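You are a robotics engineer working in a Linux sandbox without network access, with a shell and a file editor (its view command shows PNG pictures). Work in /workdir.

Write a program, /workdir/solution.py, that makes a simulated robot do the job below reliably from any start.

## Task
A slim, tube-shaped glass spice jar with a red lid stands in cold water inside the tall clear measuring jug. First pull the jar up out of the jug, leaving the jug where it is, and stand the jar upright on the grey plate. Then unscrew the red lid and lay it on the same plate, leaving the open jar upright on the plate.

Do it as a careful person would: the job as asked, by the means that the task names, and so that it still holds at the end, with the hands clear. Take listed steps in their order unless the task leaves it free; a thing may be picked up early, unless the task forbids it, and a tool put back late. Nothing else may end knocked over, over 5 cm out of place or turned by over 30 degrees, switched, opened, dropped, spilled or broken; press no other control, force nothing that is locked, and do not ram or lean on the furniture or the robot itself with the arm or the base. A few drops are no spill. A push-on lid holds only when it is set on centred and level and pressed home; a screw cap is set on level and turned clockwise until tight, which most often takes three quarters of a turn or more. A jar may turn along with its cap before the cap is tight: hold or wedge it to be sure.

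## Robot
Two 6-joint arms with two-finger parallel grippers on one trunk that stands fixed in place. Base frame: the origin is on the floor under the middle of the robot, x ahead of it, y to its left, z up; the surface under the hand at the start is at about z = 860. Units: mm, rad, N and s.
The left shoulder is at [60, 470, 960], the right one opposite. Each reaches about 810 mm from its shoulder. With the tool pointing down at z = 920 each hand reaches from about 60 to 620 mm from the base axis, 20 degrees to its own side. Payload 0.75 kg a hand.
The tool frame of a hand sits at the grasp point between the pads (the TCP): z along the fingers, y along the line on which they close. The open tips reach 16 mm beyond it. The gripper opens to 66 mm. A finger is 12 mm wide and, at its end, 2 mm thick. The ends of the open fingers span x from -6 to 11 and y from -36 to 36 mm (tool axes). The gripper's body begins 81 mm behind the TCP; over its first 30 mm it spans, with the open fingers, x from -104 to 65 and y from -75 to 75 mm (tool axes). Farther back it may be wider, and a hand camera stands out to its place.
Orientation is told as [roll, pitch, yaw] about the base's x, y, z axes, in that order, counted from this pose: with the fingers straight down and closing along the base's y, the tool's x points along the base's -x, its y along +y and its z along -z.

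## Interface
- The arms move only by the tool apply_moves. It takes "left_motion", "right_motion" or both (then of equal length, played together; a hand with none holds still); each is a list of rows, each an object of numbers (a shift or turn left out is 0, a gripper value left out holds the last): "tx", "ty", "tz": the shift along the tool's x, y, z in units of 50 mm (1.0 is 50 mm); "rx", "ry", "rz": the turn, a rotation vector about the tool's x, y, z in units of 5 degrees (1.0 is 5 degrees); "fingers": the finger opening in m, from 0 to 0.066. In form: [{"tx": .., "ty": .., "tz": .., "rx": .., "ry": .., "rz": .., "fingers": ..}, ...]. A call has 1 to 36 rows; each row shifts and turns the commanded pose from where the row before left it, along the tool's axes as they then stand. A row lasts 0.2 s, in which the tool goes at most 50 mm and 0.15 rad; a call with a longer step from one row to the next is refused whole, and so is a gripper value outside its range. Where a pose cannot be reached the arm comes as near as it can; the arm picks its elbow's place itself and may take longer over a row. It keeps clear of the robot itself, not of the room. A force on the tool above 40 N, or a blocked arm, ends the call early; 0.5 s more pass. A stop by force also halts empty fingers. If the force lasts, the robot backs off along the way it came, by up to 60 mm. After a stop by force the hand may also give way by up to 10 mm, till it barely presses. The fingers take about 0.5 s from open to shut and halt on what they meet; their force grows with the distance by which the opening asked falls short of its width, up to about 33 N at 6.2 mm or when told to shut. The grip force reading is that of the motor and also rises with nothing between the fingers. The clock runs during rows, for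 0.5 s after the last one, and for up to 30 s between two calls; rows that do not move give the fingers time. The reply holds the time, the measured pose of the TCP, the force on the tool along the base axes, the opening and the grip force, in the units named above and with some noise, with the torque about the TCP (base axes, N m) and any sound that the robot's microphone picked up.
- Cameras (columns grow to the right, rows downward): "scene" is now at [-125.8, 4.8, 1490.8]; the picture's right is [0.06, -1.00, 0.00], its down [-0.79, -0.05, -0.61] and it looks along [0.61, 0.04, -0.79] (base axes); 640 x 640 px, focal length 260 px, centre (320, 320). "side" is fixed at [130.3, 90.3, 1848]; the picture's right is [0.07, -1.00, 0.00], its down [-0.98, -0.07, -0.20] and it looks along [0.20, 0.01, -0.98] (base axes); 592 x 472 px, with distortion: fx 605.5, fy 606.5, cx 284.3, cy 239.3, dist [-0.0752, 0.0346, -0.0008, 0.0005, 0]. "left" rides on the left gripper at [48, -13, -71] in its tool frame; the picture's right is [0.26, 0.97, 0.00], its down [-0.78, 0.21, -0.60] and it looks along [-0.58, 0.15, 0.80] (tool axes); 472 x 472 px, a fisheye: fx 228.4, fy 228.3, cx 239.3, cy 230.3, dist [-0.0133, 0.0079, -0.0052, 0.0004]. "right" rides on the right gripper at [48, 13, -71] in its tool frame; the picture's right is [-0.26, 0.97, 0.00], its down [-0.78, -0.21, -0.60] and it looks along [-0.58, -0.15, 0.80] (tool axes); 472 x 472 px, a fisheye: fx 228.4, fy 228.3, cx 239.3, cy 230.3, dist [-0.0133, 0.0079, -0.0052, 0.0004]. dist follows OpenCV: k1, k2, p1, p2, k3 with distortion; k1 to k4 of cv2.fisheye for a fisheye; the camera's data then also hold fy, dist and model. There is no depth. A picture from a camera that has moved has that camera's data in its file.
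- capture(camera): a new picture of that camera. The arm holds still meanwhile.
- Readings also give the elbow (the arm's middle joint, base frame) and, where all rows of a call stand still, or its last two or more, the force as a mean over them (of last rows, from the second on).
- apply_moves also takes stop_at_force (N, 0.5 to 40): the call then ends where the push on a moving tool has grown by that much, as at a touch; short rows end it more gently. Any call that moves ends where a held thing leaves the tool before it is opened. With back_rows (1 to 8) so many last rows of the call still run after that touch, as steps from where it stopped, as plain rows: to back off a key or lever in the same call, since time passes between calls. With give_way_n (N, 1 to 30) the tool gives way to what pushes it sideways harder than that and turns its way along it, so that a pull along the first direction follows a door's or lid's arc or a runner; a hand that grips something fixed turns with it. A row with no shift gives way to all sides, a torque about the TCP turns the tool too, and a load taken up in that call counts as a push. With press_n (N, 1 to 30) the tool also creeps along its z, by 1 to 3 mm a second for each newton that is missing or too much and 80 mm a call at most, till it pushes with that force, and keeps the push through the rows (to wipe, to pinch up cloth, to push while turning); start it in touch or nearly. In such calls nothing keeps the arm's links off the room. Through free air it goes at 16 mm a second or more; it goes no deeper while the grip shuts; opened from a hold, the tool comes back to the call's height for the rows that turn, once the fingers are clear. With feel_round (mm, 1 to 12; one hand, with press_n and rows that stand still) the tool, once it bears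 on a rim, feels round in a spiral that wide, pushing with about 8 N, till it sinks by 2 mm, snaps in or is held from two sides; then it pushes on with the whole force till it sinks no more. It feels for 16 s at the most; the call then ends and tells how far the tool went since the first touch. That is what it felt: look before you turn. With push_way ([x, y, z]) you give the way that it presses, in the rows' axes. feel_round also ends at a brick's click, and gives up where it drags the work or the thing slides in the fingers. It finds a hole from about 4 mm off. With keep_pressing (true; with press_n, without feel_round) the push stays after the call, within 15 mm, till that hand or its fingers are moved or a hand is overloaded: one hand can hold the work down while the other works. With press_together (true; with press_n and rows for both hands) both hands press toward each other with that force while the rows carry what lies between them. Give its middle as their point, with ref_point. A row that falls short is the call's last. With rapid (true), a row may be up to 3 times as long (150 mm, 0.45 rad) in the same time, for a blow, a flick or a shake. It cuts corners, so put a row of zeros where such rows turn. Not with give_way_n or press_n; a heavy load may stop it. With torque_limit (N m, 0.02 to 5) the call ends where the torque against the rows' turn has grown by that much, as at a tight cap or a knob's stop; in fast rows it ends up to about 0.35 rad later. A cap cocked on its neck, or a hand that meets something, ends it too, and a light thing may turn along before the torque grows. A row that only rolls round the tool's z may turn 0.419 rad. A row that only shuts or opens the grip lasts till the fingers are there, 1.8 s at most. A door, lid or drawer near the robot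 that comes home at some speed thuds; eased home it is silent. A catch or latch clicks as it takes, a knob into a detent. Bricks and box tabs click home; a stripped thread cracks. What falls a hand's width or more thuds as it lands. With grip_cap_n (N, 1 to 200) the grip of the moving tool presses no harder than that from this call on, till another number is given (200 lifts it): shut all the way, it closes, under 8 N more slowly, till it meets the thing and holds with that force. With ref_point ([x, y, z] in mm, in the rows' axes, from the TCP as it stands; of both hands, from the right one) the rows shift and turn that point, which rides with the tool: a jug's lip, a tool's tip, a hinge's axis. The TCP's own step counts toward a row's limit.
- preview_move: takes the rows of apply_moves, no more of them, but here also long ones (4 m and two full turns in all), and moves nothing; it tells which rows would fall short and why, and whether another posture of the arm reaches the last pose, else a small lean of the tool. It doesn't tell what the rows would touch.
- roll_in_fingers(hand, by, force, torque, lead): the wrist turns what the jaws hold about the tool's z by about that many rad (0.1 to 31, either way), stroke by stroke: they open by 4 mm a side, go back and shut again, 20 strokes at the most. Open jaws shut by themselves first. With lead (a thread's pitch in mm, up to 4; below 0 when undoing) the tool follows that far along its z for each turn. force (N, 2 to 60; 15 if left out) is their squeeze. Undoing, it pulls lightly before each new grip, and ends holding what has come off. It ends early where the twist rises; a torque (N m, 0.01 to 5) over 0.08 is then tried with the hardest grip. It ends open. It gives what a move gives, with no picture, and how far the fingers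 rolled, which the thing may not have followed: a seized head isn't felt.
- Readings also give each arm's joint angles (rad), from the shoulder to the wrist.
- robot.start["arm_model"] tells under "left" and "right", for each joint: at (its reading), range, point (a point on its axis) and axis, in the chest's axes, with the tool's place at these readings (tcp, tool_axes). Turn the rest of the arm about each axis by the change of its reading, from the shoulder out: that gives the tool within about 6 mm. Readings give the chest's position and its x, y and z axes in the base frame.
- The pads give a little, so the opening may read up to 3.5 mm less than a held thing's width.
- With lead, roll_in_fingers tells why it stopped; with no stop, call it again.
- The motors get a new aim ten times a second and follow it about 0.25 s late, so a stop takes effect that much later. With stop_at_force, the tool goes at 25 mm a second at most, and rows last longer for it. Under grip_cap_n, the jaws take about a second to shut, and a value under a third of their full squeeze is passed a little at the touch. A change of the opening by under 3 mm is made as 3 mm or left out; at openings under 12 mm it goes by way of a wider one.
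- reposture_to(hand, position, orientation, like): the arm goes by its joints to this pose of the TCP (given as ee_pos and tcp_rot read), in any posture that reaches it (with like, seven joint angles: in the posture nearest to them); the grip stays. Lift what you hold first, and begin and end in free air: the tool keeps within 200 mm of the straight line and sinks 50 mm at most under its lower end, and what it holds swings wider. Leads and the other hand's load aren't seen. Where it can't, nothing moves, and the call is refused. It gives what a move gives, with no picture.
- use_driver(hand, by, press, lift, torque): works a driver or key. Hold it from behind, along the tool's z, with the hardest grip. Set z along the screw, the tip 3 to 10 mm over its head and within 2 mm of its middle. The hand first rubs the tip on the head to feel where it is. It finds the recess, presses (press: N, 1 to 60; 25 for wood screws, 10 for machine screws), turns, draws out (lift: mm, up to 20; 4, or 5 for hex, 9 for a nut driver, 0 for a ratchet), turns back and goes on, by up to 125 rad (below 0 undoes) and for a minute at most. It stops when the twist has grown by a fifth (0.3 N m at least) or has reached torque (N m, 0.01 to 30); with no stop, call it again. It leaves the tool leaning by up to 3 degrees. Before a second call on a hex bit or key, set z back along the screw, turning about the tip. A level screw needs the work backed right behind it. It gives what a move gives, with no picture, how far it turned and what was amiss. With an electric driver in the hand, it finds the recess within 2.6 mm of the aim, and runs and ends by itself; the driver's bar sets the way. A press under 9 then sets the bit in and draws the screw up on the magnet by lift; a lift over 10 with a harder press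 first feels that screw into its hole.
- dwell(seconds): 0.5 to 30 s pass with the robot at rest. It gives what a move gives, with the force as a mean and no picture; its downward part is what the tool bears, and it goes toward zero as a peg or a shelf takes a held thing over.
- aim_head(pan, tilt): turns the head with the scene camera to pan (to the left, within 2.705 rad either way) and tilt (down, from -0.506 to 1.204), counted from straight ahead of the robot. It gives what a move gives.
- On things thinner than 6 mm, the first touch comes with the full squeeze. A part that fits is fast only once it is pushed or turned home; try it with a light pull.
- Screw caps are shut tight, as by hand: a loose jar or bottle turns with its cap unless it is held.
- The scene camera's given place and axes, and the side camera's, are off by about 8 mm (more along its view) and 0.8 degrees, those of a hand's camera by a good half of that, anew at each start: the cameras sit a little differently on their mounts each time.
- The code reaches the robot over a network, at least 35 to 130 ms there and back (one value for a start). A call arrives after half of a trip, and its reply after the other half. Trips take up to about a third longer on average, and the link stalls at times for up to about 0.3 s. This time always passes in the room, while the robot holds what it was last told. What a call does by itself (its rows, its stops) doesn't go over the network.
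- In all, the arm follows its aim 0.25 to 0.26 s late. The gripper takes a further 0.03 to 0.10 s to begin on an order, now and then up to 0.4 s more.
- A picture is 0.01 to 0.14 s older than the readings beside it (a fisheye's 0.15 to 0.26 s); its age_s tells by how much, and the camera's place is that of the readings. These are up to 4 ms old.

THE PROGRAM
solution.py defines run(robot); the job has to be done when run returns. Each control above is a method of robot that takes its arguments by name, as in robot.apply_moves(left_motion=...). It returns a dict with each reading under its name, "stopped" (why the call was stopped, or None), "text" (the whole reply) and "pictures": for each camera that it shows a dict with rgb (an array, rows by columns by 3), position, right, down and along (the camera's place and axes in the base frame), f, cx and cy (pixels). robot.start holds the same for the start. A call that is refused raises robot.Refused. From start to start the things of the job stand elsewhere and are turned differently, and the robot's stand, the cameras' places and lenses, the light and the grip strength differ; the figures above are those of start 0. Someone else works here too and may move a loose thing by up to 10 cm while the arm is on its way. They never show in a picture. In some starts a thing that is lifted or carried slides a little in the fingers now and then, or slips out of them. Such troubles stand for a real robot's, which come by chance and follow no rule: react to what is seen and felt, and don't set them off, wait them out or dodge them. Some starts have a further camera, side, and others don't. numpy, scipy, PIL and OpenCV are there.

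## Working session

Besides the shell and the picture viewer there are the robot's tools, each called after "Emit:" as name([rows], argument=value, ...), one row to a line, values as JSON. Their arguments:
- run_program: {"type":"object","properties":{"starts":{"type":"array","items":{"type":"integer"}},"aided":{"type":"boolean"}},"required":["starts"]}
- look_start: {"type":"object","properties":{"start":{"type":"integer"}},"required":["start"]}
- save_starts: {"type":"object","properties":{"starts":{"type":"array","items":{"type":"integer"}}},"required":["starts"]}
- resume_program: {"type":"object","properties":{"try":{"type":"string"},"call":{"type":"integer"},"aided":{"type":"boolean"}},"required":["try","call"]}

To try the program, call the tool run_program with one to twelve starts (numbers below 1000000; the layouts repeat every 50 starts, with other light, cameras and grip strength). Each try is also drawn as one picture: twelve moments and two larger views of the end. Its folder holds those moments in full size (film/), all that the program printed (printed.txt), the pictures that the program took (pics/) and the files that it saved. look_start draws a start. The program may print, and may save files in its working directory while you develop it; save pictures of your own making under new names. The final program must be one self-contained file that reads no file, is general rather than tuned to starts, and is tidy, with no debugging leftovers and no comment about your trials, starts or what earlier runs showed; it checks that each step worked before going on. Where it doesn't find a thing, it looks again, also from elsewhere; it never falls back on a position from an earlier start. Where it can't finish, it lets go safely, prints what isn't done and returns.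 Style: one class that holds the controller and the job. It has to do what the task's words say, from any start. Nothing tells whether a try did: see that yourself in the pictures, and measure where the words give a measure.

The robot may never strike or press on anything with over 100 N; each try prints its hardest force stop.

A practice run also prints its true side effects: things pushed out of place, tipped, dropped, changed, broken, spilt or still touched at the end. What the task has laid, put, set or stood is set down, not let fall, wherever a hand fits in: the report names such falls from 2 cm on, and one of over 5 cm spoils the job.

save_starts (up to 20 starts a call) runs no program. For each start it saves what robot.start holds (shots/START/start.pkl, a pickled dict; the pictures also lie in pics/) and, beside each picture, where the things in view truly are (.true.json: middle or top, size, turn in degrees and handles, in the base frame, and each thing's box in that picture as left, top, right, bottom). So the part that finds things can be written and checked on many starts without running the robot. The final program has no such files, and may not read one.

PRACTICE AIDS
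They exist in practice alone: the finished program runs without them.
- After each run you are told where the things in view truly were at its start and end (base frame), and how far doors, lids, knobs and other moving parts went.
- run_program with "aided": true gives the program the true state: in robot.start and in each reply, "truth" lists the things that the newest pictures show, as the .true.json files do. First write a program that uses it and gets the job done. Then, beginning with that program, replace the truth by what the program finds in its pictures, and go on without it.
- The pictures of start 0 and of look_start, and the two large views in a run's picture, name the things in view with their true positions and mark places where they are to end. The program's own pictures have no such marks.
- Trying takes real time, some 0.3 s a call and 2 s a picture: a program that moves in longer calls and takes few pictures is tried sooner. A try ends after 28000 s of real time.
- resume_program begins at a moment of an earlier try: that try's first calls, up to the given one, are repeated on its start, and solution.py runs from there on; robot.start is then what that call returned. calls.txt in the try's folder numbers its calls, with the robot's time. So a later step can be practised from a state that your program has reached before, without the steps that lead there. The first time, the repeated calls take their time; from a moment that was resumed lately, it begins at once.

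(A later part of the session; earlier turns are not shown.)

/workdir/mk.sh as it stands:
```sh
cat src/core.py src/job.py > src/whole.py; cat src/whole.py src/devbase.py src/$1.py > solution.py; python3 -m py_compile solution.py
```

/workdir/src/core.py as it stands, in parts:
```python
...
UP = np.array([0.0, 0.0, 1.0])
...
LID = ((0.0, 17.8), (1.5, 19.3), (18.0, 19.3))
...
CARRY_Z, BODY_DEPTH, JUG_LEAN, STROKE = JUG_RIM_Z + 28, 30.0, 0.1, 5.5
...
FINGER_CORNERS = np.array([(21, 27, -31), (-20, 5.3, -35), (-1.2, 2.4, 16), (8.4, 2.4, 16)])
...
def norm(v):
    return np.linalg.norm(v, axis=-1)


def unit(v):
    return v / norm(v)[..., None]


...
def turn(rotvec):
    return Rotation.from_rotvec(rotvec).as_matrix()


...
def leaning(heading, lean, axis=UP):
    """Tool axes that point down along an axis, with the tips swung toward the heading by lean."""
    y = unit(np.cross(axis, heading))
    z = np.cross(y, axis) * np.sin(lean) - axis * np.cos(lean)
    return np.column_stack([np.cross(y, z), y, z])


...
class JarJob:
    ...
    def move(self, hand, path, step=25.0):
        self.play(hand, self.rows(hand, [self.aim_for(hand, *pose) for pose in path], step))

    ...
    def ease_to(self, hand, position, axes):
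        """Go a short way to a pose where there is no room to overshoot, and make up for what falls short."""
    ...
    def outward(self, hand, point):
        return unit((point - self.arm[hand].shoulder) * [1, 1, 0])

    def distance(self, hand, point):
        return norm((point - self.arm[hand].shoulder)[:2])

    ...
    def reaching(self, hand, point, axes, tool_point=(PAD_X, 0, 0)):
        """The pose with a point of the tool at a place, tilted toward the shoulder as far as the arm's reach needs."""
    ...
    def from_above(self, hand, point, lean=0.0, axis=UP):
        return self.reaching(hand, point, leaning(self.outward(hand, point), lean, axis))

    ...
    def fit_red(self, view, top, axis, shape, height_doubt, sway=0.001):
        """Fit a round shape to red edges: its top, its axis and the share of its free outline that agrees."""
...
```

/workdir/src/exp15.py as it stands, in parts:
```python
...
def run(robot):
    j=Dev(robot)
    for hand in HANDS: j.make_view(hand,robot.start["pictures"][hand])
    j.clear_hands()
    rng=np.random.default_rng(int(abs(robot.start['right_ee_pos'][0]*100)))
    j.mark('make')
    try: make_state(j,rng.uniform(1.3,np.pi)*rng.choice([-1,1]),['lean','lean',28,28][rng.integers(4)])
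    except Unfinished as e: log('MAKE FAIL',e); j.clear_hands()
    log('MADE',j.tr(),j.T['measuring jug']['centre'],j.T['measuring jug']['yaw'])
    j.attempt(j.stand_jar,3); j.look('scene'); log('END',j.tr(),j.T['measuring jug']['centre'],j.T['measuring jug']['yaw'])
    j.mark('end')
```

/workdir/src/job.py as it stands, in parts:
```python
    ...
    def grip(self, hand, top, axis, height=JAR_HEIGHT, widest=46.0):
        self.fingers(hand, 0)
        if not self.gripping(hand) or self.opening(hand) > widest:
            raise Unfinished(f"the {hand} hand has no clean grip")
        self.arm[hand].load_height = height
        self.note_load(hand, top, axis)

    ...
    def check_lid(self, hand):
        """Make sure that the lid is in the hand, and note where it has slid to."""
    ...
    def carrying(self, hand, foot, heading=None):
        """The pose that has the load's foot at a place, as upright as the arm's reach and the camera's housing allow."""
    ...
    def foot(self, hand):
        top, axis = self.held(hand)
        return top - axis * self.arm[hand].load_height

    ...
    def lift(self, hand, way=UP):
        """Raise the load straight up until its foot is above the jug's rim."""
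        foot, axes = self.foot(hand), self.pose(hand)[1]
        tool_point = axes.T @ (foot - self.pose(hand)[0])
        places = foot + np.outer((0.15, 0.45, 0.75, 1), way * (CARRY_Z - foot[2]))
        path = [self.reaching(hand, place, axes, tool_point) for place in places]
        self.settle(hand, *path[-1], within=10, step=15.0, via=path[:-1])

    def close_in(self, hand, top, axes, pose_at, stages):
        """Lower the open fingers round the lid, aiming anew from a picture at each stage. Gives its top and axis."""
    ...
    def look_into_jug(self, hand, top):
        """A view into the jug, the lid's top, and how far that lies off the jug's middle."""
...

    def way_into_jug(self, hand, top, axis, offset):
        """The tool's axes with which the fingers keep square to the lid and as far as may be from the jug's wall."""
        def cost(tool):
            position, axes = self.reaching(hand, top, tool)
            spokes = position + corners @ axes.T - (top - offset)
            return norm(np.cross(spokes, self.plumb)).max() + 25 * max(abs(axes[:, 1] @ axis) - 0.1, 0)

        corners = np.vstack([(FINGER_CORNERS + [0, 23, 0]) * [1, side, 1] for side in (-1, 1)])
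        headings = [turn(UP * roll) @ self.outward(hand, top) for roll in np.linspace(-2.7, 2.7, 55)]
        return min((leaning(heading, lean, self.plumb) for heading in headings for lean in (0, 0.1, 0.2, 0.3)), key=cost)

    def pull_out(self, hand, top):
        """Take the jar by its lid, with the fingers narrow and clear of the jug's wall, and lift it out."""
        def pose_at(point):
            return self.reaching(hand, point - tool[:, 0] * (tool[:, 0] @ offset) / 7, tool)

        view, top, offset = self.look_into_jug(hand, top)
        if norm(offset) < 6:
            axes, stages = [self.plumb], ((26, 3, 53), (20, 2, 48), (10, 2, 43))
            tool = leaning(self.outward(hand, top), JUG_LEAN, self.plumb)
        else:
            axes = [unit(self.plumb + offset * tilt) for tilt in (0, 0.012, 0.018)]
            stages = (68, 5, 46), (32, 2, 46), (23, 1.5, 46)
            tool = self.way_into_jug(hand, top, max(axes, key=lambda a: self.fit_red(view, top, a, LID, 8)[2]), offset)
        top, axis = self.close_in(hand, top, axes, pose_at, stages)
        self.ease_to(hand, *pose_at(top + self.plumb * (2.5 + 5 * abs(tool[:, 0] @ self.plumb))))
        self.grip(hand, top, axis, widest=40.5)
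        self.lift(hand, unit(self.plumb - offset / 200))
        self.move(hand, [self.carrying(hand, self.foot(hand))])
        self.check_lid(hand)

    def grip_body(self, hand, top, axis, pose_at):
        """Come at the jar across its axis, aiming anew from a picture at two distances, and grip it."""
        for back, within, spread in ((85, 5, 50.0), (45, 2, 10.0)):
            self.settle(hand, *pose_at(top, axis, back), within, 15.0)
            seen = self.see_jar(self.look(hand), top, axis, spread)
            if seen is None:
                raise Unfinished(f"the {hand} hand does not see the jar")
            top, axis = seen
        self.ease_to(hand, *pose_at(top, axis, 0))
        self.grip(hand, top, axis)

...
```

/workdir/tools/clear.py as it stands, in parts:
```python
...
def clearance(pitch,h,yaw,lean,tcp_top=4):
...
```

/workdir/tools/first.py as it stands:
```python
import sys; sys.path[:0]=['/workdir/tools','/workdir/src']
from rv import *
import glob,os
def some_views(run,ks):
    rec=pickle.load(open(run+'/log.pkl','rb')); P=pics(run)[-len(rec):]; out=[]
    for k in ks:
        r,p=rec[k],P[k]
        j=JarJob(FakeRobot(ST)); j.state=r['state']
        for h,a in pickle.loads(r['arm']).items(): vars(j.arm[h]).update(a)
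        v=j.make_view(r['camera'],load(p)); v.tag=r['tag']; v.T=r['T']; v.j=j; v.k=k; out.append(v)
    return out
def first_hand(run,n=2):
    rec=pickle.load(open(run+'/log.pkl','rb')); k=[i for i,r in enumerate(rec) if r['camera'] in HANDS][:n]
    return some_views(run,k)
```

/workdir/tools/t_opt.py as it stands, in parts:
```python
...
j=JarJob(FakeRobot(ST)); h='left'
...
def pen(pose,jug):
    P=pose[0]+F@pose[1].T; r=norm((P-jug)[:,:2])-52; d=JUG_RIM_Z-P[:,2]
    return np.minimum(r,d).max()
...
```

View /workdir/runs/038_start5936/film.png

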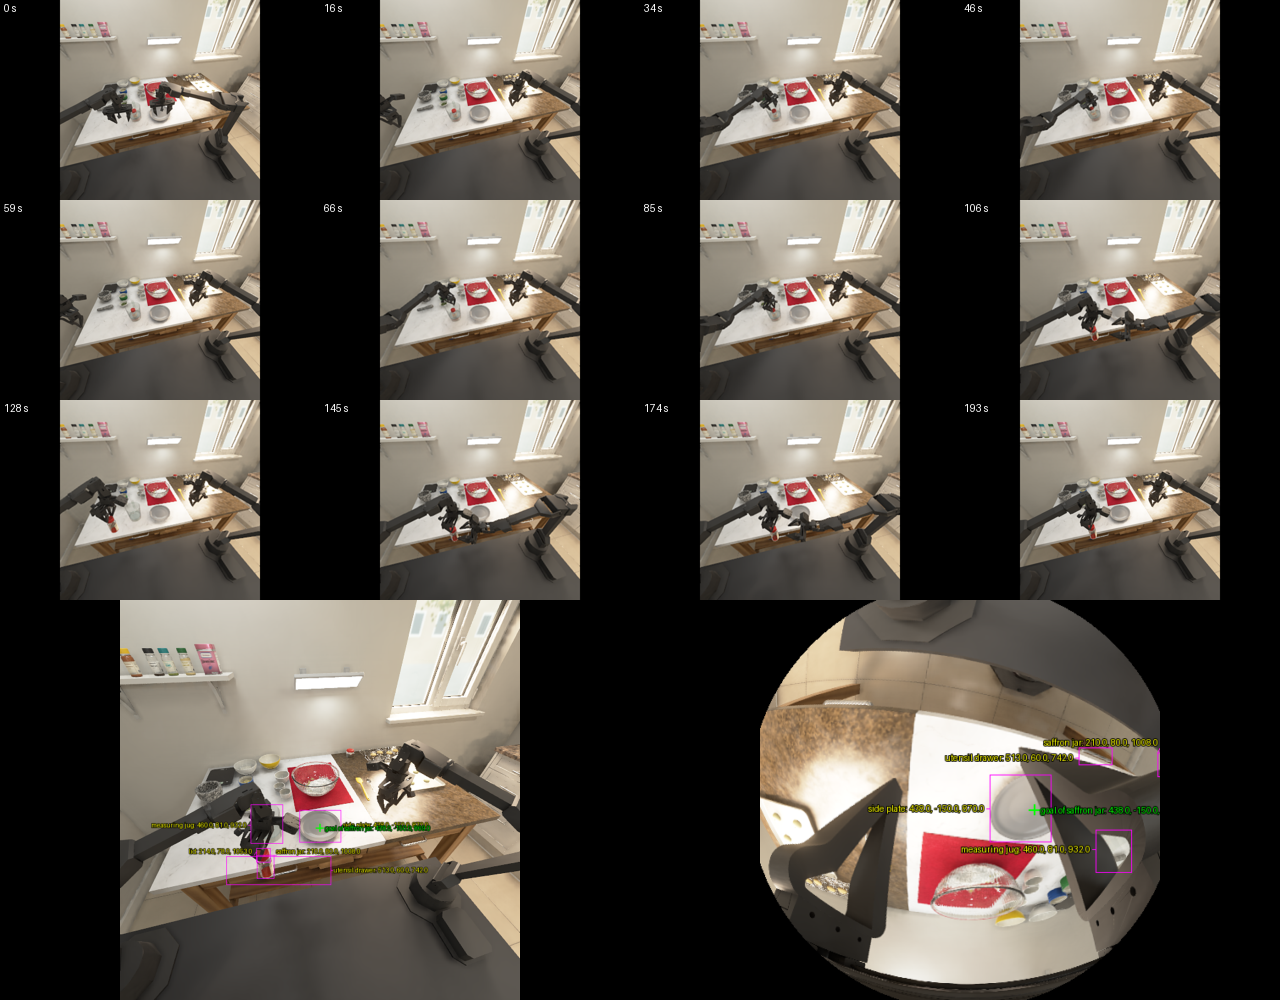

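View /workdir/runs/038_start5936/pics/080_right.png

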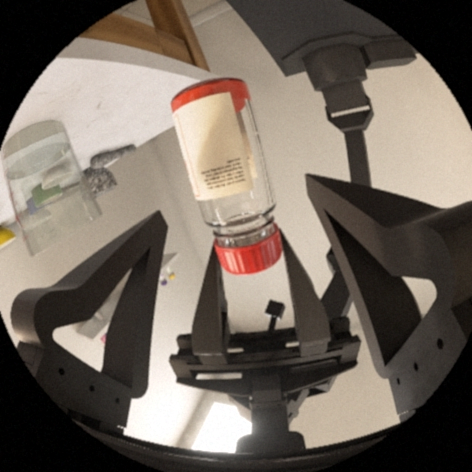

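```bash
cd /workdir && for s in 5534 5823; do echo "=========== $s"; sed -n '/MADE/,$p' runs/038_start$s/log.txt | grep -v "  red \| plate " | cut -c1-200 | head -42; done;  echo ======5008; sed -n '/look #16/,$p' runs/038_start5008/log.txt | grep -v "  red \| plate " | cut -c1-200 | head -30
```

```text
=========== 5534
MADE lid [452 136 956] t26 y-99 | jar [471 132 916] t26 y-99 [502.0, 141.0, 932.0] 5.0
== MARK stand_jar call 29 t 58.1
  look #6 scene lid [452 136 956] t26 y-99 | jar [471 132 916] t26 y-99
  look #7 scene lid [452 136 956] t26 y-99 | jar [471 132 916] t26 y-99
   settle l [ 423.  166. 1077.] [-1.2 -0.2  2.8] lead [ 0.4 -0.1 -7.7]
  look #8 left lid [452 136 956] t26 y-99 | jar [471 132 916] t26 y-99
   settle l [ 449.3  134.3 1033.2] [ 0.  -0.8 -1.8] lead [ 0.4  0.7 -6. ]
  look #9 left lid [452 136 956] t26 y-99 | jar [471 132 916] t26 y-99
     water [ 34.5   3.  -57. ]
   MOVED measuring jug [502.0, 141.0, 932.0] [516.0, 154.0, 932.0] -21.0
   settle l [ 455.5  145.  1025.4] [ 2.   1.8 -0.6] lead [-1.6 -1.1 -5.4]
  look #10 left lid [472 174 954] t29 y-127 | jar [488 159 915] t29 y-127
UNFINISHED stand_jar Unfinished('the lid is not where it was') close_in < pull_out < fetch_jar < stand_jar < f
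   rise left 76.2 [ 456.9  146.4 1022.9] z [ -6.7 -11.1 -55.8] F [7.8, -4.6, 7.1] T [0.22, 0.24, -0.08] op 45.9 0.1 lid [472 174 954] t29 y-127 | jar [488 159 915] t29 y-127
== MARK stand_jar_again call 44 t 88.8
  look #11 scene lid [472 174 954] t29 y-127 | jar [488 159 915] t29 y-127
  look #12 scene lid [472 174 954] t29 y-127 | jar [488 159 915] t29 y-127
   settle l [ 445.7  195.5 1092.2] [-2.2 -0.9  1.7] lead [ 0.7 -0.2 -7. ]
  look #13 left lid [472 174 954] t29 y-127 | jar [488 159 915] t29 y-127
   settle l [ 466.8  171.7 1034.5] [0.2 0.5 1. ] lead [ 0.4 -0.6 -8. ]
  look #14 left lid [472 174 954] t29 y-127 | jar [488 159 915] t29 y-127
     water [ 31.5 -19.5 -57. ]
   settle l [ 478.4  179.1 1020.7] [ 1.4 -0.5 -0.9] lead [-0.9 -0.2 -7.1]
  look #15 left lid [471 174 954] t29 y-130 | jar [487 159 915] t29 y-130
   MOVED measuring jug [515.0, 154.0, 932.0] [511.0, 160.0, 936.0] -22.0
   settle l [467.8 178.9 990.9] [ 0.3 -0.1  1.4] lead [-1.2 -0.1 -8.5]
  look #16 left lid [464 180 954] t35 y-134 | jar [482 162 917] t35 y-134
   MOVED measuring jug [511.0, 160.0, 936.0] [507.0, 166.0, 938.0] -21.0
   settle l [460.4 185.7 990.3] [-0.6  0.2 -0.9] lead [-0.6 -0.3 -7.6]
  look #17 left lid [459 186 954] t38 y-134 | jar [479 167 919] t38 y-134
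   MOVED measuring jug [507.0, 166.0, 938.0] [505.0, 168.0, 940.0] -22.0
   MOVED measuring jug [505.0, 168.0, 940.0] [503.0, 169.0, 941.0] -22.0
   settle l [454.2 191.5 988.2] [ 1.9 -0.7  1.2] [-0.8 -0.1 -0.7] lead [-1.7  0.6 -8.2]
  look #18 left lid [455 189 953] t41 y-135 | jar [477 169 920] t41 y-135
   MOVED measuring jug [503.0, 169.0, 941.0] [498.0, 171.0, 943.0] -22.0
   settle l [448.  194.  977.9] [-0.   0.6  1.1] lead [-1.7  0.  -9.2]
  look #19 left lid [450 191 952] t45 y-134 | jar [473 170 921] t45 y-134
UNFINISHED stand_jar Unfinished('the lid is not where it was') close_in < pull_out < fetch_jar < stand_jar < f
   rise left 120.3 [447.5 194.6 978.1] z [-17.4   1.6 -54.6] F [3.2, -1.2, 7.1] T [0.23, 0.16, -0.04] op 45.6 0.1 lid [449 191 952] t45 y-135 | jar [473 170 921] t45 y-135
   MOVED measuring jug [498.0, 171.0, 944.0] [500.0, 176.0, 932.0] -21.0
== MARK stand_jar_again call 68 t 132.8
  look #20 scene lid [454 194 946] t41 y-133 | jar [476 174 913] t41 y-133
=========== 5823
MADE lid [426 106 952] t32 y-93 | jar [439  86 915] t32 y-93 [451.0, 75.0, 932.0] -5.0
== MARK stand_jar call 30 t 55.7
  look #6 scene lid [426 106 952] t32 y-93 | jar [439  86 915] t32 y-93
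  look #7 scene lid [426 106 952] t32 y-93 | jar [439  86 915] t32 y-93
   settle l [ 405.7  146.2 1077. ] [3.1 2.5 1.2] lead [-1.4 -1.5 -7.1]
  look #8 left lid [426 106 952] t32 y-93 | jar [439  86 915] t32 y-93
   settle l [ 428.1   98.4 1033.3] [-1.4 -1.  -1.4] lead [-0.  -0.6 -5.8]
  look #9 left lid [426 106 952] t32 y-93 | jar [439  86 915] t32 y-93
     water [ 12.  -31.5 -57. ]
   MOVED measuring jug [451.0, 75.0, 932.0] [449.0, 80.0, 932.0] 2.0
   settle l [ 421.6   95.2 1020.6] [0.5 0.  1. ] lead [-0.5 -0.6 -6.8]
  look #10 left lid [418 106 951] t34 y-90 | jar [435  87 914] t34 y-90
   settle l [ 409.6  103.5 1017.2] [ 0.9  1.  -0.7] lead [-1.4 -1.6 -6.2]
  look #11 left lid [418 106 951] t34 y-90 | jar [435  87 914] t34 y-90
   MOVED measuring jug [449.0, 80.0, 932.0] [447.0, 81.0, 934.0] 2.0
   MOVED measuring jug [447.0, 81.0, 934.0] [443.0, 79.0, 935.0] -2.0
   settle l [413.5 102.  983.3] [ 1.9 -1.8  3.9] [-0.7 -0.1  0.1] lead [ -2.5   0.3 -10.2]
  look #12 left lid [408 104 951] t37 y-118 | jar [424  82 915] t37 y-118
   MOVED measuring jug [443.0, 79.0, 935.0] [435.0, 77.0, 937.0] -7.0
   MOVED measuring jug [435.0, 77.0, 937.0] [433.0, 72.0, 933.0] -12.0
   MOVED measuring jug [433.0, 72.0, 933.0] [432.0, 73.0, 934.0] -13.0
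   MOVED measuring jug [432.0, 73.0, 934.0] [433.0, 72.0, 933.0] -13.0
   settle l [399.9 101.6 986.3] [-0.4  0.8 -3.9] [ 0.2 -0.7  3.1] [-0.9  0.2 -2.2] [ 0.6 -0.4  0. ] lead [-1.9  0.5 -7.3]
  look #13 left lid [404 104 942] t46 y-140 | jar [416  74 912] t46 y-140
UNFINISHED stand_jar Unfinished('the lid is not where it was') close_in < pull_out < fetch_jar < stand_jar < f
   rise left 94.1 [400.3 101.2 985.9] z [  3.1  11.1 -56.1] F [-4.1, 4.5, 1.3] T [-0.23, -0.06, -0.01] op 45.8 0.1 lid [404 104 942] t47 y-140 | jar [416  74 912] t47 y-140
== MARK stand_jar_again call 55 t 106.2
  look #14 scene lid [404 104 942] t46 y-140 | jar [415  74 911] t46 y-140
  look #15 scene lid [404 104 942] t46 y-140 | jar [415  74 911] t46 y-140
   settle l [ 382.2  131.7 1092.1] [-2.8  2.4  0.3] lead [ 0.9 -1.9 -7.6]
  look #16 left lid [404 104 942] t46 y-140 | jar [415  74 911] t46 y-140
   settle l [ 401.2  100.2 1032.5] [ 0.7 -0.2 -1.1] lead [ 0.2 -1.8 -6.6]
  look #17 left lid [404 104 942] t46 y-140 | jar [415  74 911] t46 y-140
     water None
UNFINISHED stand_jar Unfinished('the jar is not seen in the jug') look_into_jug < pull_out < fetch_jar < stand_jar < f
   rise left 115.7 [ 401.8  100.2 1030.6] z [  3.5  -4.  -57.1] F [2.8, -1.2, 6.4] T [0.12, 0.08, -0.04] op 66.0 0.0 lid [404 104 942] t46 y-140 | jar [415  74 911] t46 y-140
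== MARK stand_jar_again call 67 t 122.9
  look #18 scene lid [404 104 942] t46 y-140 | jar [415  74 911] t46 y-140
  look #19 scene lid [404 104 942] t46 y-140 | jar [415  74 911] t46 y-140
   settle l [ 382.   131.  1107.3] [-0.8  1.   0.8] lead [ 1.  -2.8 -7.4]
  look #20 left lid [404 104 942] t46 y-140 | jar [415  74 911] t46 y-140
   settle l [ 403.2  100.9 1033. ] [ 0.8 -0.7  0. ] lead [ 0.2 -2.1 -7.4]
======5008
  look #16 left lid [418  87 950] t36 y-66 | jar [428  63 914] t36 y-66
     water [ 19.5 -24.  -57. ]
   settle l [ 419.2   88.2 1023.2] [-0.6 -1.1  1.1] lead [-0.7 -0.8 -9.1]
  look #17 left lid [418  87 950] t36 y-66 | jar [428  63 914] t36 y-66
   MOVED measuring jug [448.0, 62.0, 932.0] [444.0, 65.0, 935.0] 7.0
   MOVED measuring jug [444.0, 65.0, 935.0] [443.0, 67.0, 937.0] 7.0
   settle l [423.1  95.5 981.2] [ 0.8 -2.5  4.6] [-0.4 -0.7  1. ] lead [ -1.1   2.5 -14.6]
  look #18 left lid [413  94 951] t41 y-72 | jar [423  67 917] t41 y-72
UNFINISHED stand_jar Unfinished('the lid is not where it was') close_in < pull_out < fetch_jar < stand_jar < f
   rise left 123.1 [422.4  94.9 981.6] z [  4.9   5.7 -56.8] F [1.2, -2.4, 6.9] T [-0.15, -0.17, -0.03] op 45.2 0.1 lid [412  95 951] t41 y-72 | jar [423  67 917] t41 y-72
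   MOVED measuring jug [443.0, 68.0, 937.0] [441.0, 64.0, 932.0] 2.0
== MARK stand_jar_again call 72 t 135.3
  look #19 scene lid [415  93 942] t46 y-64 | jar [424  62 911] t46 y-64
  look #20 scene lid [415  93 942] t46 y-64 | jar [424  62 911] t46 y-64
   settle l [ 375.9  117.  1107.4] [-2.2  3.4 -6.1] lead [ 1.  -0.9 -8.6]
  look #21 left lid [415  93 942] t46 y-64 | jar [424  62 911] t46 y-64
   settle l [ 418.   104.7 1032.9] [1.6 0.4 1. ] lead [-0.5 -1.3 -9.6]
  look #22 left lid [415  93 942] t46 y-64 | jar [424  62 911] t46 y-64
     water [ 18. -27. -57.]
   MOVED measuring jug [441.0, 64.0, 932.0] [438.0, 61.0, 932.0] 7.0
   settle l [ 412.7   92.9 1013. ] [ 1.1 -0.9  0.5] lead [ -1.6  -0.4 -10.1]
  look #23 left lid [412  88 942] t46 y-64 | jar [424  58 911] t46 y-64
   MOVED measuring jug [438.0, 61.0, 932.0] [433.0, 67.0, 937.0] 6.0
   MOVED measuring jug [433.0, 67.0, 937.0] [432.0, 70.0, 938.0] 4.0
   settle l [416.1  95.7 972.9] [-0.9 -2.4  3.4] [-0.1  1.2 -0.8] lead [ -0.5   0.9 -12.7]
  look #24 left lid [406  99 943] t53 y-64 | jar [418  65 917] t53 y-64
UNFINISHED stand_jar Unfinished('the lid is not where it was') close_in < pull_out < fetch_jar < stand_jar < f
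   rise left 159.3 [416.3  96.8 971.6] z [  6.2  11.  -55.9] F [1.5, -1.7, 8.8] T [-0.06, 0.12, -0.04] op 45.1 0.1 lid [406  99 943] t53 y-65 | jar [418  65 917] t53 y-64
   MOVED measuring jug [432.0, 70.0, 938.0] [432.0, 67.0, 932.0] 2.0
  look #25 scene lid [407  96 942] t47 y-68 | jar [416  65 911] t47 y-68
```

```bash
cd /workdir && grep -l "held thing left" runs/*/log.txt | while read f; do d=$(dirname $f); echo "$d: $(grep -A2 'held thing left' $f | grep -v '^--' | grep -m1 UNFIN | sed 's/.*measured one.)//' | cut -c1-70) || $(grep -A3 'held thing left' $f | grep -m1 -o 'lid \[.*' | cut -c1-80)"; done
```

```text
runs/016_start412:  play < play < settle < settle < lift < pick_up < hold_jar < unscrew < || lid [ 466 -129  961] t0 y172 | jar [ 466 -129  916] t0 y172
runs/016_start566:  play < play < settle < settle < lift < pick_up < stand_jar < f || lid [380 103 957] t23 y-89 | jar [384 120 916] t23 y-89
runs/018_start412:  play < play < settle < settle < lift < pull_out < stand_jar < f || lid [429  99 958] t0 y-93 | jar [429  99 914] t0 y-93
runs/018_start566:  play < play < settle < settle < lift < pull_out < stand_jar < f || lid [393 138 958] t0 y-88 | jar [393 138 914] t0 y-88
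runs/027_start21:  play < play < settle < settle < lift < pull_out < stand_jar < f || lid [408  74 959] t2 y-16 | jar [408  75 915] t2 y-16
runs/030_start10133:  play < play < settle < settle < lift < pull_out < stand_jar < f || lid [434 150 958] t0 y-79 | jar [434 150 914] t0 y-79
runs/030_start12237:  play < play < settle < settle < lift < pull_out < stand_jar < f || lid [347 147 958] t0 y-89 | jar [347 147 914] t0 y-89
runs/030_start8720:  play < play < settle < settle < lift < pull_out < stand_jar < f || lid [396 199 958] t0 y-85 | jar [396 199 914] t0 y-85
runs/030_start9929:  play < play < settle < settle < lift < pick_up < hold_jar < unscrew < || lid [ 461 -100  961] t0 y-178 | jar [ 461 -100  916] t0 y-178
runs/031_start9:  play < play < settle < settle < lift < pick_up < fetch_jar < stand_ja || lid [466 -29 961] t0 y178 | jar [466 -29 916] t0 y178
runs/032_start31:  play < play < settle < settle < lift < pull_out < fetch_jar < stand_j || lid [480 175 958] t0 y-92 | jar [480 175 914] t0 y-92
runs/032_start36:  || lid [ 439 -141  961] t0 y172 | jar [ 439 -141  916] t0 y172
runs/033_start1638:  play < play < settle < settle < lift < pick_up < hold_jar < unscrew < || lid [ 411 -320  898] t83 y168 | jar [ 416 -276  893] t83 y168
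runs/033_start631:  || lid [456 -48 961] t0 y177 | jar [456 -48 916] t0 y177
runs/033_start726:  swing < turn_upright < stand_jar < unscrew < f || lid [210 -24 835] t57 y145 | jar [  7693 -25063 -59967] t49 y36
runs/034_start2117:  play < play < move < move < rise < rise < withdraw < stand_jar < f || lid [ 200   65 1071] t39 y120 | jar [  7766 -25140 -59985] t72 y-25
runs/035_start2231:  || lid [454 -51 961] t0 y180 | jar [454 -51 916] t0 y180
runs/035_start2233:  play < play < settle < settle < lift < pick_up_fallen < fetch_jar < s || lid [320   9 897] t84 y-151 | jar [356 -16 892] t84 y-151
runs/036_start2309:  || lid [476 -37 961] t0 y-178 | jar [476 -37 916] t0 y-178
runs/036_start2326:  play < play < settle < settle < lift < pull_out < fetch_jar < stand_j || lid [386 241 958] t0 y-93 | jar [386 241 914] t0 y-93
runs/037_start3808:  play < play < settle < settle < lift < pull_out < fetch_jar < stand_j || lid [414  60 958] t0 y-82 | jar [414  60 914] t0 y-82
runs/038_start5008:  play < play < settle < settle < lift < pull_out < fetch_jar < stand_j || lid [418  87 950] t36 y-66 | jar [428  63 914] t36 y-66
runs/038_start6002:  play < play < settle < settle < lift < pull_out < fetch_jar < stand_j || lid [448 202 958] t0 y-85 | jar [448 202 914] t0 y-85
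```

```bash
cd /workdir && for r in 018_start412 018_start566 027_start21 030_start10133 030_start12237 030_start8720 032_start31 036_start2326 037_start3808; do f=runs/$r/log.txt; echo "$r first: $(grep -m1 -o 'lid \[[^]]*\]' $f)  after: $(grep -A3 'held thing left' $f | grep -m1 -o 'lid \[[^]]*\] t[0-9]*')  water $(grep 'water' $f | tr -d '\n' | cut -c1-100) moved: $(grep 'MOVED meas' $f | tail -1)"; done; sed -n 145,185p src/job_v7.py
```

```text
018_start412 first: lid [432 100 958]  after: lid [429  99 958] t0  water      water [ -3.   0. -57.]     water [  1.5   3.  -57. ] moved: 
018_start566 first: lid [390 134 958]  after: lid [393 138 958] t0  water      water [ -3.   -1.5 -57. ]     water [ -6.   -4.5 -57. ] moved: 
027_start21 first: lid [390  82 958]  after: lid [408  74 959] t2  water      water [ -4.5  -1.5 -57. ]     water [-25.5   1.5 -57. ]     water [-25.5  -3.  -57. ] moved:    MOVED measuring jug [398.0, 81.0, 933.0] [396.0, 79.0, 933.0] 15.0
030_start10133 first: lid [440 153 958]  after: lid [434 150 958] t0  water      water [  0.  -3. -57.]     water [  4.5   0.  -57. ] moved: 
030_start12237 first: lid [352 150 958]  after: lid [347 147 958] t0  water      water [ -4.5  -3.  -57. ]     water [  0.    1.5 -57. ]     water [  0. -33. -57.] moved:    MOVED measuring jug [367.0, 155.0, 935.0] [366.0, 154.0, 932.0] -1.0
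030_start8720 first: lid [395 200 958]  after: lid [396 199 958] t0  water      water [ -1.5   0.  -57. ]     water [ -3.    1.5 -57. ] moved: 
032_start31 first: lid [490 166 958]  after: lid [480 175 958] t0  water      water [ -6.   0. -57.]     water [  6.  -9. -57.] moved: 
036_start2326 first: lid [390 243 958]  after: lid [386 241 958] t0  water      water [  1.5   1.5 -57. ]     water [  6.    4.5 -57. ] moved: 
037_start3808 first: lid [440  59 958]  after: lid [414  60 958] t0  water      water [  1.5   6.  -57. ]     water [ 28.5   4.5 -57. ] moved:    MOVED measuring jug [448.0, 71.0, 938.0] [450.0, 78.0, 932.0] 9.0
        self.ease_to(hand, *self.from_above(hand, top - UP * depth, lean))
        self.grip(hand, top, UP, height)
        self.lift(hand)
        self.check_lid(hand)

    def look_into_jug(self, hand, top):
        """The lid's top, and how far it lies off the jug's middle."""
        self.settle(hand, *self.from_above(hand, top + UP * 68, JUG_LEAN), within=5)
        view = self.look(hand)
        seen = self.spot_lid(view, top, 150)
        water = seen and self.see_water(view, seen[0])
        if water is None:
            raise Unfinished("the jar is not seen in the jug")
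        top = seen[0]
        if self.plumb is None:
            self.plumb = unit(top - water) if norm((top - water)[:2]) < 10 else UP
        self.jug = water + self.plumb * (WATER_DEPTH - JAR_HEIGHT)
        return top, (top - water - self.plumb * WATER_DEPTH) * [1, 1, 0]

    def pull_out(self, hand, top):
        """Take the jar by its lid, with the fingers narrow and leaning away from the jug's wall, and lift it out."""
        def pose_at(point):
            return self.reaching(hand, point - offset / 7, leaning(heading, lean, self.plumb))

        top, offset = self.look_into_jug(hand, top)
        if norm(offset) < 6:
            heading, lean = self.outward(hand, top), JUG_LEAN
            axes, stages = [self.plumb], ((26, 3, 53), (20, 2, 48), (10, 2, 43))
        else:
            heading, lean = self.rolled(hand, top, offset, 2.5), min(norm(offset) / 70, 0.4)
            if pose_at(top)[1][:, 2] @ heading < 0:
                heading, lean = -heading, 0.0
            axes = [unit(self.plumb + offset * tilt) for tilt in (0, 0.012, 0.018)]
            stages = (68, 5, 46), (32, 2, 46), (23, 1.5, 46)
        top, axis = self.close_in(hand, top, axes, pose_at, stages)
        self.ease_to(hand, *pose_at(top + self.plumb * (2.5 + 5 * lean)))
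        self.grip(hand, top, axis, widest=40.5)
        self.lift(hand, unit(self.plumb - offset / 200))
        self.move(hand, [self.carrying(hand, self.foot(hand))])
        self.check_lid(hand)
```

```bash
cd /workdir && cat > /tmp/c.py <<'E'
import sys; sys.path.insert(0,'/workdir/tools')
from clear import *
for lean in (-.3,-.15,0,.1,.25,.5):
    for pitch,h in ((15.5,53),(10,53),(5,53),(15.5,43),(8,43)):
        print(lean,pitch,h,[ (y,clearance(np.radians(pitch),h,np.radians(y),lean)[0][0]) for y in (0,30,45,60,135)],'low',clearance(np.radians(pitch),h,0,lean)[1])
E
python3 /tmp/c.py
```

```text
-0.3 15.5 53 [(0, 0), (30, 1), (45, 1), (60, 0), (135, 13)] low 8
-0.3 10 53 [(0, 0), (30, 1), (45, 1), (60, 1), (135, 19)] low 0
-0.3 5 53 [(0, 0), (30, 2), (45, 1), (60, 0), (135, 22)] low -6
-0.3 15.5 43 [(0, 0), (30, 1), (45, 1), (60, 0), (135, 16)] low -2
-0.3 8 43 [(0, 0), (30, 6), (45, 1), (60, 0), (135, 25)] low -12
-0.15 15.5 53 [(0, 0), (30, 0), (45, 0), (60, 1), (135, 6)] low 8
-0.15 10 53 [(0, 1), (30, 7), (45, 2), (60, 1), (135, 18)] low 0
-0.15 5 53 [(0, 7), (30, 16), (45, 9), (60, 3), (135, 22)] low -6
-0.15 15.5 43 [(0, 1), (30, 6), (45, 0), (60, 1), (135, 5)] low -2
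-0.15 8 43 [(0, 12), (30, 20), (45, 6), (60, 1), (135, 25)] low -12
0 15.5 53 [(0, 4), (30, 8), (45, 4), (60, 0), (135, 1)] low 8
0 10 53 [(0, 14), (30, 19), (45, 12), (60, 0), (135, 10)] low 0
0 5 53 [(0, 21), (30, 22), (45, 20), (60, 8), (135, 21)] low -6
0 15.5 43 [(0, 14), (30, 17), (45, 4), (60, 0), (135, 1)] low -2
0 8 43 [(0, 28), (30, 26), (45, 16), (60, 3), (135, 15)] low -12
0.1 15.5 53 [(0, 14), (30, 16), (45, 11), (60, 0), (135, 0)] low 8
0.1 10 53 [(0, 21), (30, 20), (45, 20), (60, 1), (135, 8)] low 0
0.1 5 53 [(0, 22), (30, 21), (45, 22), (60, 11), (135, 17)] low -6
0.1 15.5 43 [(0, 23), (30, 22), (45, 10), (60, 1), (135, 1)] low -2
0.1 8 43 [(0, 28), (30, 26), (45, 23), (60, 7), (135, 11)] low -12
0.25 15.5 53 [(0, 18), (30, 18), (45, 17), (60, 6), (135, 1)] low 8
0.25 10 53 [(0, 21), (30, 20), (45, 20), (60, 11), (135, 1)] low 0
0.25 5 53 [(0, 21), (30, 21), (45, 22), (60, 19), (135, 9)] low -6
0.25 15.5 43 [(0, 23), (30, 22), (45, 21), (60, 5), (135, 0)] low -2
0.25 8 43 [(0, 27), (30, 26), (45, 25), (60, 15), (135, 6)] low -12
0.5 15.5 53 [(0, 17), (30, 18), (45, 13), (60, 14), (135, 0)] low 8
0.5 10 53 [(0, 20), (30, 20), (45, 17), (60, 16), (135, 0)] low 0
0.5 5 53 [(0, 21), (30, 22), (45, 20), (60, 19), (135, 1)] low -6
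0.5 15.5 43 [(0, 23), (30, 21), (45, 23), (60, 22), (135, 1)] low -2
0.5 8 43 [(0, 28), (30, 25), (45, 27), (60, 27), (135, 1)] low -12
```

```bash
cd /workdir && python3 - <<'E'
s=open('src/job.py').read()
old=s[s.index('    def way_into_jug'):s.index('    def grip_body')]
new='''    def way_into_jug(self, hand, top, axis, offset):
        """The tool's axes with which the fingers keep as far as may be from the jug's wall, and square to the lid."""
        def cost(tool):
            position, axes = self.reaching(hand, top, tool)
            spokes = position + corners @ axes.T - (top - offset)
            backward, askew = axis @ axes[:, 0] + 0.06, abs(axis @ axes[:, 1]) - 0.1
            return norm(np.cross(spokes, self.plumb)).max() + 400 * max(backward, 0) + 25 * max(askew, 0)

        corners = np.vstack([(FINGER_CORNERS + [0, 23, 0]) * [1, side, 1] for side in (-1, 1)])
        headings = [turn(UP * roll) @ self.outward(hand, top) for roll in np.linspace(-2.7, 2.7, 55)]
        return min((leaning(heading, lean, self.plumb) for heading in headings for lean in (0, 0.1, 0.2, 0.3)), key=cost)

    def pull_out(self, hand, top):
        """Take the jar by its lid, with the fingers narrow and clear of the jug's wall, and lift it out."""
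        def pose_at(point):
            return self.reaching(hand, point - tool[:, 0] * (tool[:, 0] @ offset) / 7, tool)

        view, top, offset = self.look_into_jug(hand, top)
        if norm(offset) < 6:
            axes, stages = [self.plumb], ((26, 3, 53), (20, 2, 48), (10, 2, 43))
            tool = leaning(self.outward(hand, top), JUG_LEAN, self.plumb)
        else:
            axes = [unit(self.plumb + offset * tilt) for tilt in (0, 0.012, 0.018)]
            stages = (100, 8, 46), (62, 3, 46), (32, 2, 46), (23, 1.5, 46)
            tool = self.way_into_jug(hand, top, max(axes, key=lambda a: self.fit_red(view, top, a, LID, 8)[2]), offset)
            self.move(hand, [self.from_above(hand, top + UP * 100)])
        top, axis = self.close_in(hand, top, axes, pose_at, stages)
        self.ease_to(hand, *pose_at(top + self.plumb * (2.5 + 5 * abs(tool[:, 0] @ self.plumb))))
        self.grip(hand, top, axis, widest=40.5)
        self.lift(hand, unit(self.plumb - offset / 200))
        self.move(hand, [self.carrying(hand, self.foot(hand))])
        self.check_lid(hand)

'''
open('src/job.py','w').write(s.replace(old,new))
s=open('src/exp15.py').read()
s=s.replace("['lean','lean',28,28][rng.integers(4)]","[28,28,20,12][rng.integers(4)]")
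open('src/exp15.py','w').write(s)
E
sh mk.sh exp15
cat > /tmp/o.py <<'E'
import sys; sys.path[:0]=['/workdir/tools','/workdir/src']
from t_opt import *
j.plumb=UP
for jug in ((390,243),(440,150),(440,60),(490,117)):
    jug=np.array([*jug,0.]); print('jug',jug,j.distance(h,jug))
    for a in range(-180,180,30):
        offset=turn(UP*np.radians(a))@j.outward(h,jug)*29; top=jug+offset+UP*967
        tool=j.way_into_jug(h,top,UP,offset); p=j.reaching(h,top+UP*(2.5+5*abs(tool[2,0]))-tool[:,0]*(tool[:,0]@offset)/7,tool)
        hd=np.cross(tool[:,1],UP); o=j.outward(h,top)
        print('  %4d pen %5.1f roll %4.0f lean %.2f side %.2f'%(a,pen(p,jug),np.degrees(np.arctan2(np.cross(o,hd)[2],o@hd)),-p[1][2,0],p[1][2,1]))
E
python3 /tmp/o.py
```

```text
jug [390. 243.   0.] 400.453505416047
  -180 pen  10.5 roll -155 lean 0.30 side 0.00
  -150 pen   0.4 roll -149 lean 0.30 side 0.00
  -120 pen   0.6 roll -115 lean 0.30 side 0.00
   -90 pen  -0.2 roll  -86 lean 0.30 side 0.00
   -60 pen   0.1 roll  -57 lean 0.30 side 0.00
   -30 pen   0.1 roll  -29 lean 0.30 side 0.00
     0 pen  -0.2 roll    0 lean 0.30 side 0.00
    30 pen   0.1 roll   29 lean 0.30 side 0.00
    60 pen   0.1 roll   57 lean 0.30 side 0.00
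    90 pen  -0.2 roll   86 lean 0.30 side 0.00
   120 pen   0.6 roll  115 lean 0.30 side 0.00
   150 pen   0.4 roll  149 lean 0.30 side 0.00
jug [440. 150.   0.] 496.7132069917207
  -180 pen  10.5 roll -155 lean 0.30 side 0.00
  -150 pen   0.1 roll -149 lean 0.30 side 0.00
  -120 pen   0.7 roll -115 lean 0.30 side 0.00
   -90 pen   0.1 roll  -86 lean 0.30 side 0.00
   -60 pen  -0.2 roll  -57 lean 0.30 side 0.00
   -30 pen  -0.1 roll  -29 lean 0.30 side 0.00
     0 pen  -0.2 roll    0 lean 0.30 side 0.00
    30 pen  -0.1 roll   29 lean 0.30 side 0.00
    60 pen  -0.2 roll   57 lean 0.30 side 0.00
    90 pen   0.1 roll   86 lean 0.30 side 0.00
   120 pen   0.7 roll  115 lean 0.30 side 0.00
   150 pen   0.1 roll  149 lean 0.30 side 0.00
jug [440.  60.   0.] 558.9490227203192
  -180 pen  11.0 roll -155 lean 0.05 side 0.12
  -150 pen   6.5 roll -149 lean 0.05 side 0.15
  -120 pen   4.8 roll -132 lean 0.11 side 0.21
   -90 pen   3.8 roll  -97 lean 0.26 side 0.20
   -60 pen   0.5 roll  -63 lean 0.33 side 0.08
   -30 pen  -0.2 roll  -29 lean 0.30 side 0.00
     0 pen  -0.1 roll    0 lean 0.28 side -0.00
    30 pen  -0.2 roll   29 lean 0.30 side 0.00
    60 pen   0.5 roll   63 lean 0.33 side -0.08
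    90 pen   3.8 roll   97 lean 0.26 side -0.20
   120 pen   4.8 roll  132 lean 0.11 side -0.21
   150 pen   6.5 roll  149 lean 0.05 side -0.15
jug [490. 117.   0.] 556.2580426384862
  -180 pen   8.7 roll  155 lean 0.05 side -0.07
  -150 pen   3.6 roll -155 lean 0.04 side 0.12
  -120 pen   4.3 roll -132 lean 0.11 side 0.20
   -90 pen   3.1 roll  -97 lean 0.27 side 0.18
   -60 pen   0.2 roll  -63 lean 0.32 side 0.06
   -30 pen  -0.2 roll  -29 lean 0.30 side 0.00
     0 pen  -0.2 roll    0 lean 0.30 side 0.00
    30 pen  -0.2 roll   29 lean 0.30 side 0.00
    60 pen   0.2 roll   63 lean 0.32 side -0.06
    90 pen   3.1 roll   97 lean 0.27 side -0.18
   120 pen   4.3 roll  132 lean 0.11 side -0.20
   150 pen   3.6 roll  155 lean 0.04 side -0.12
```

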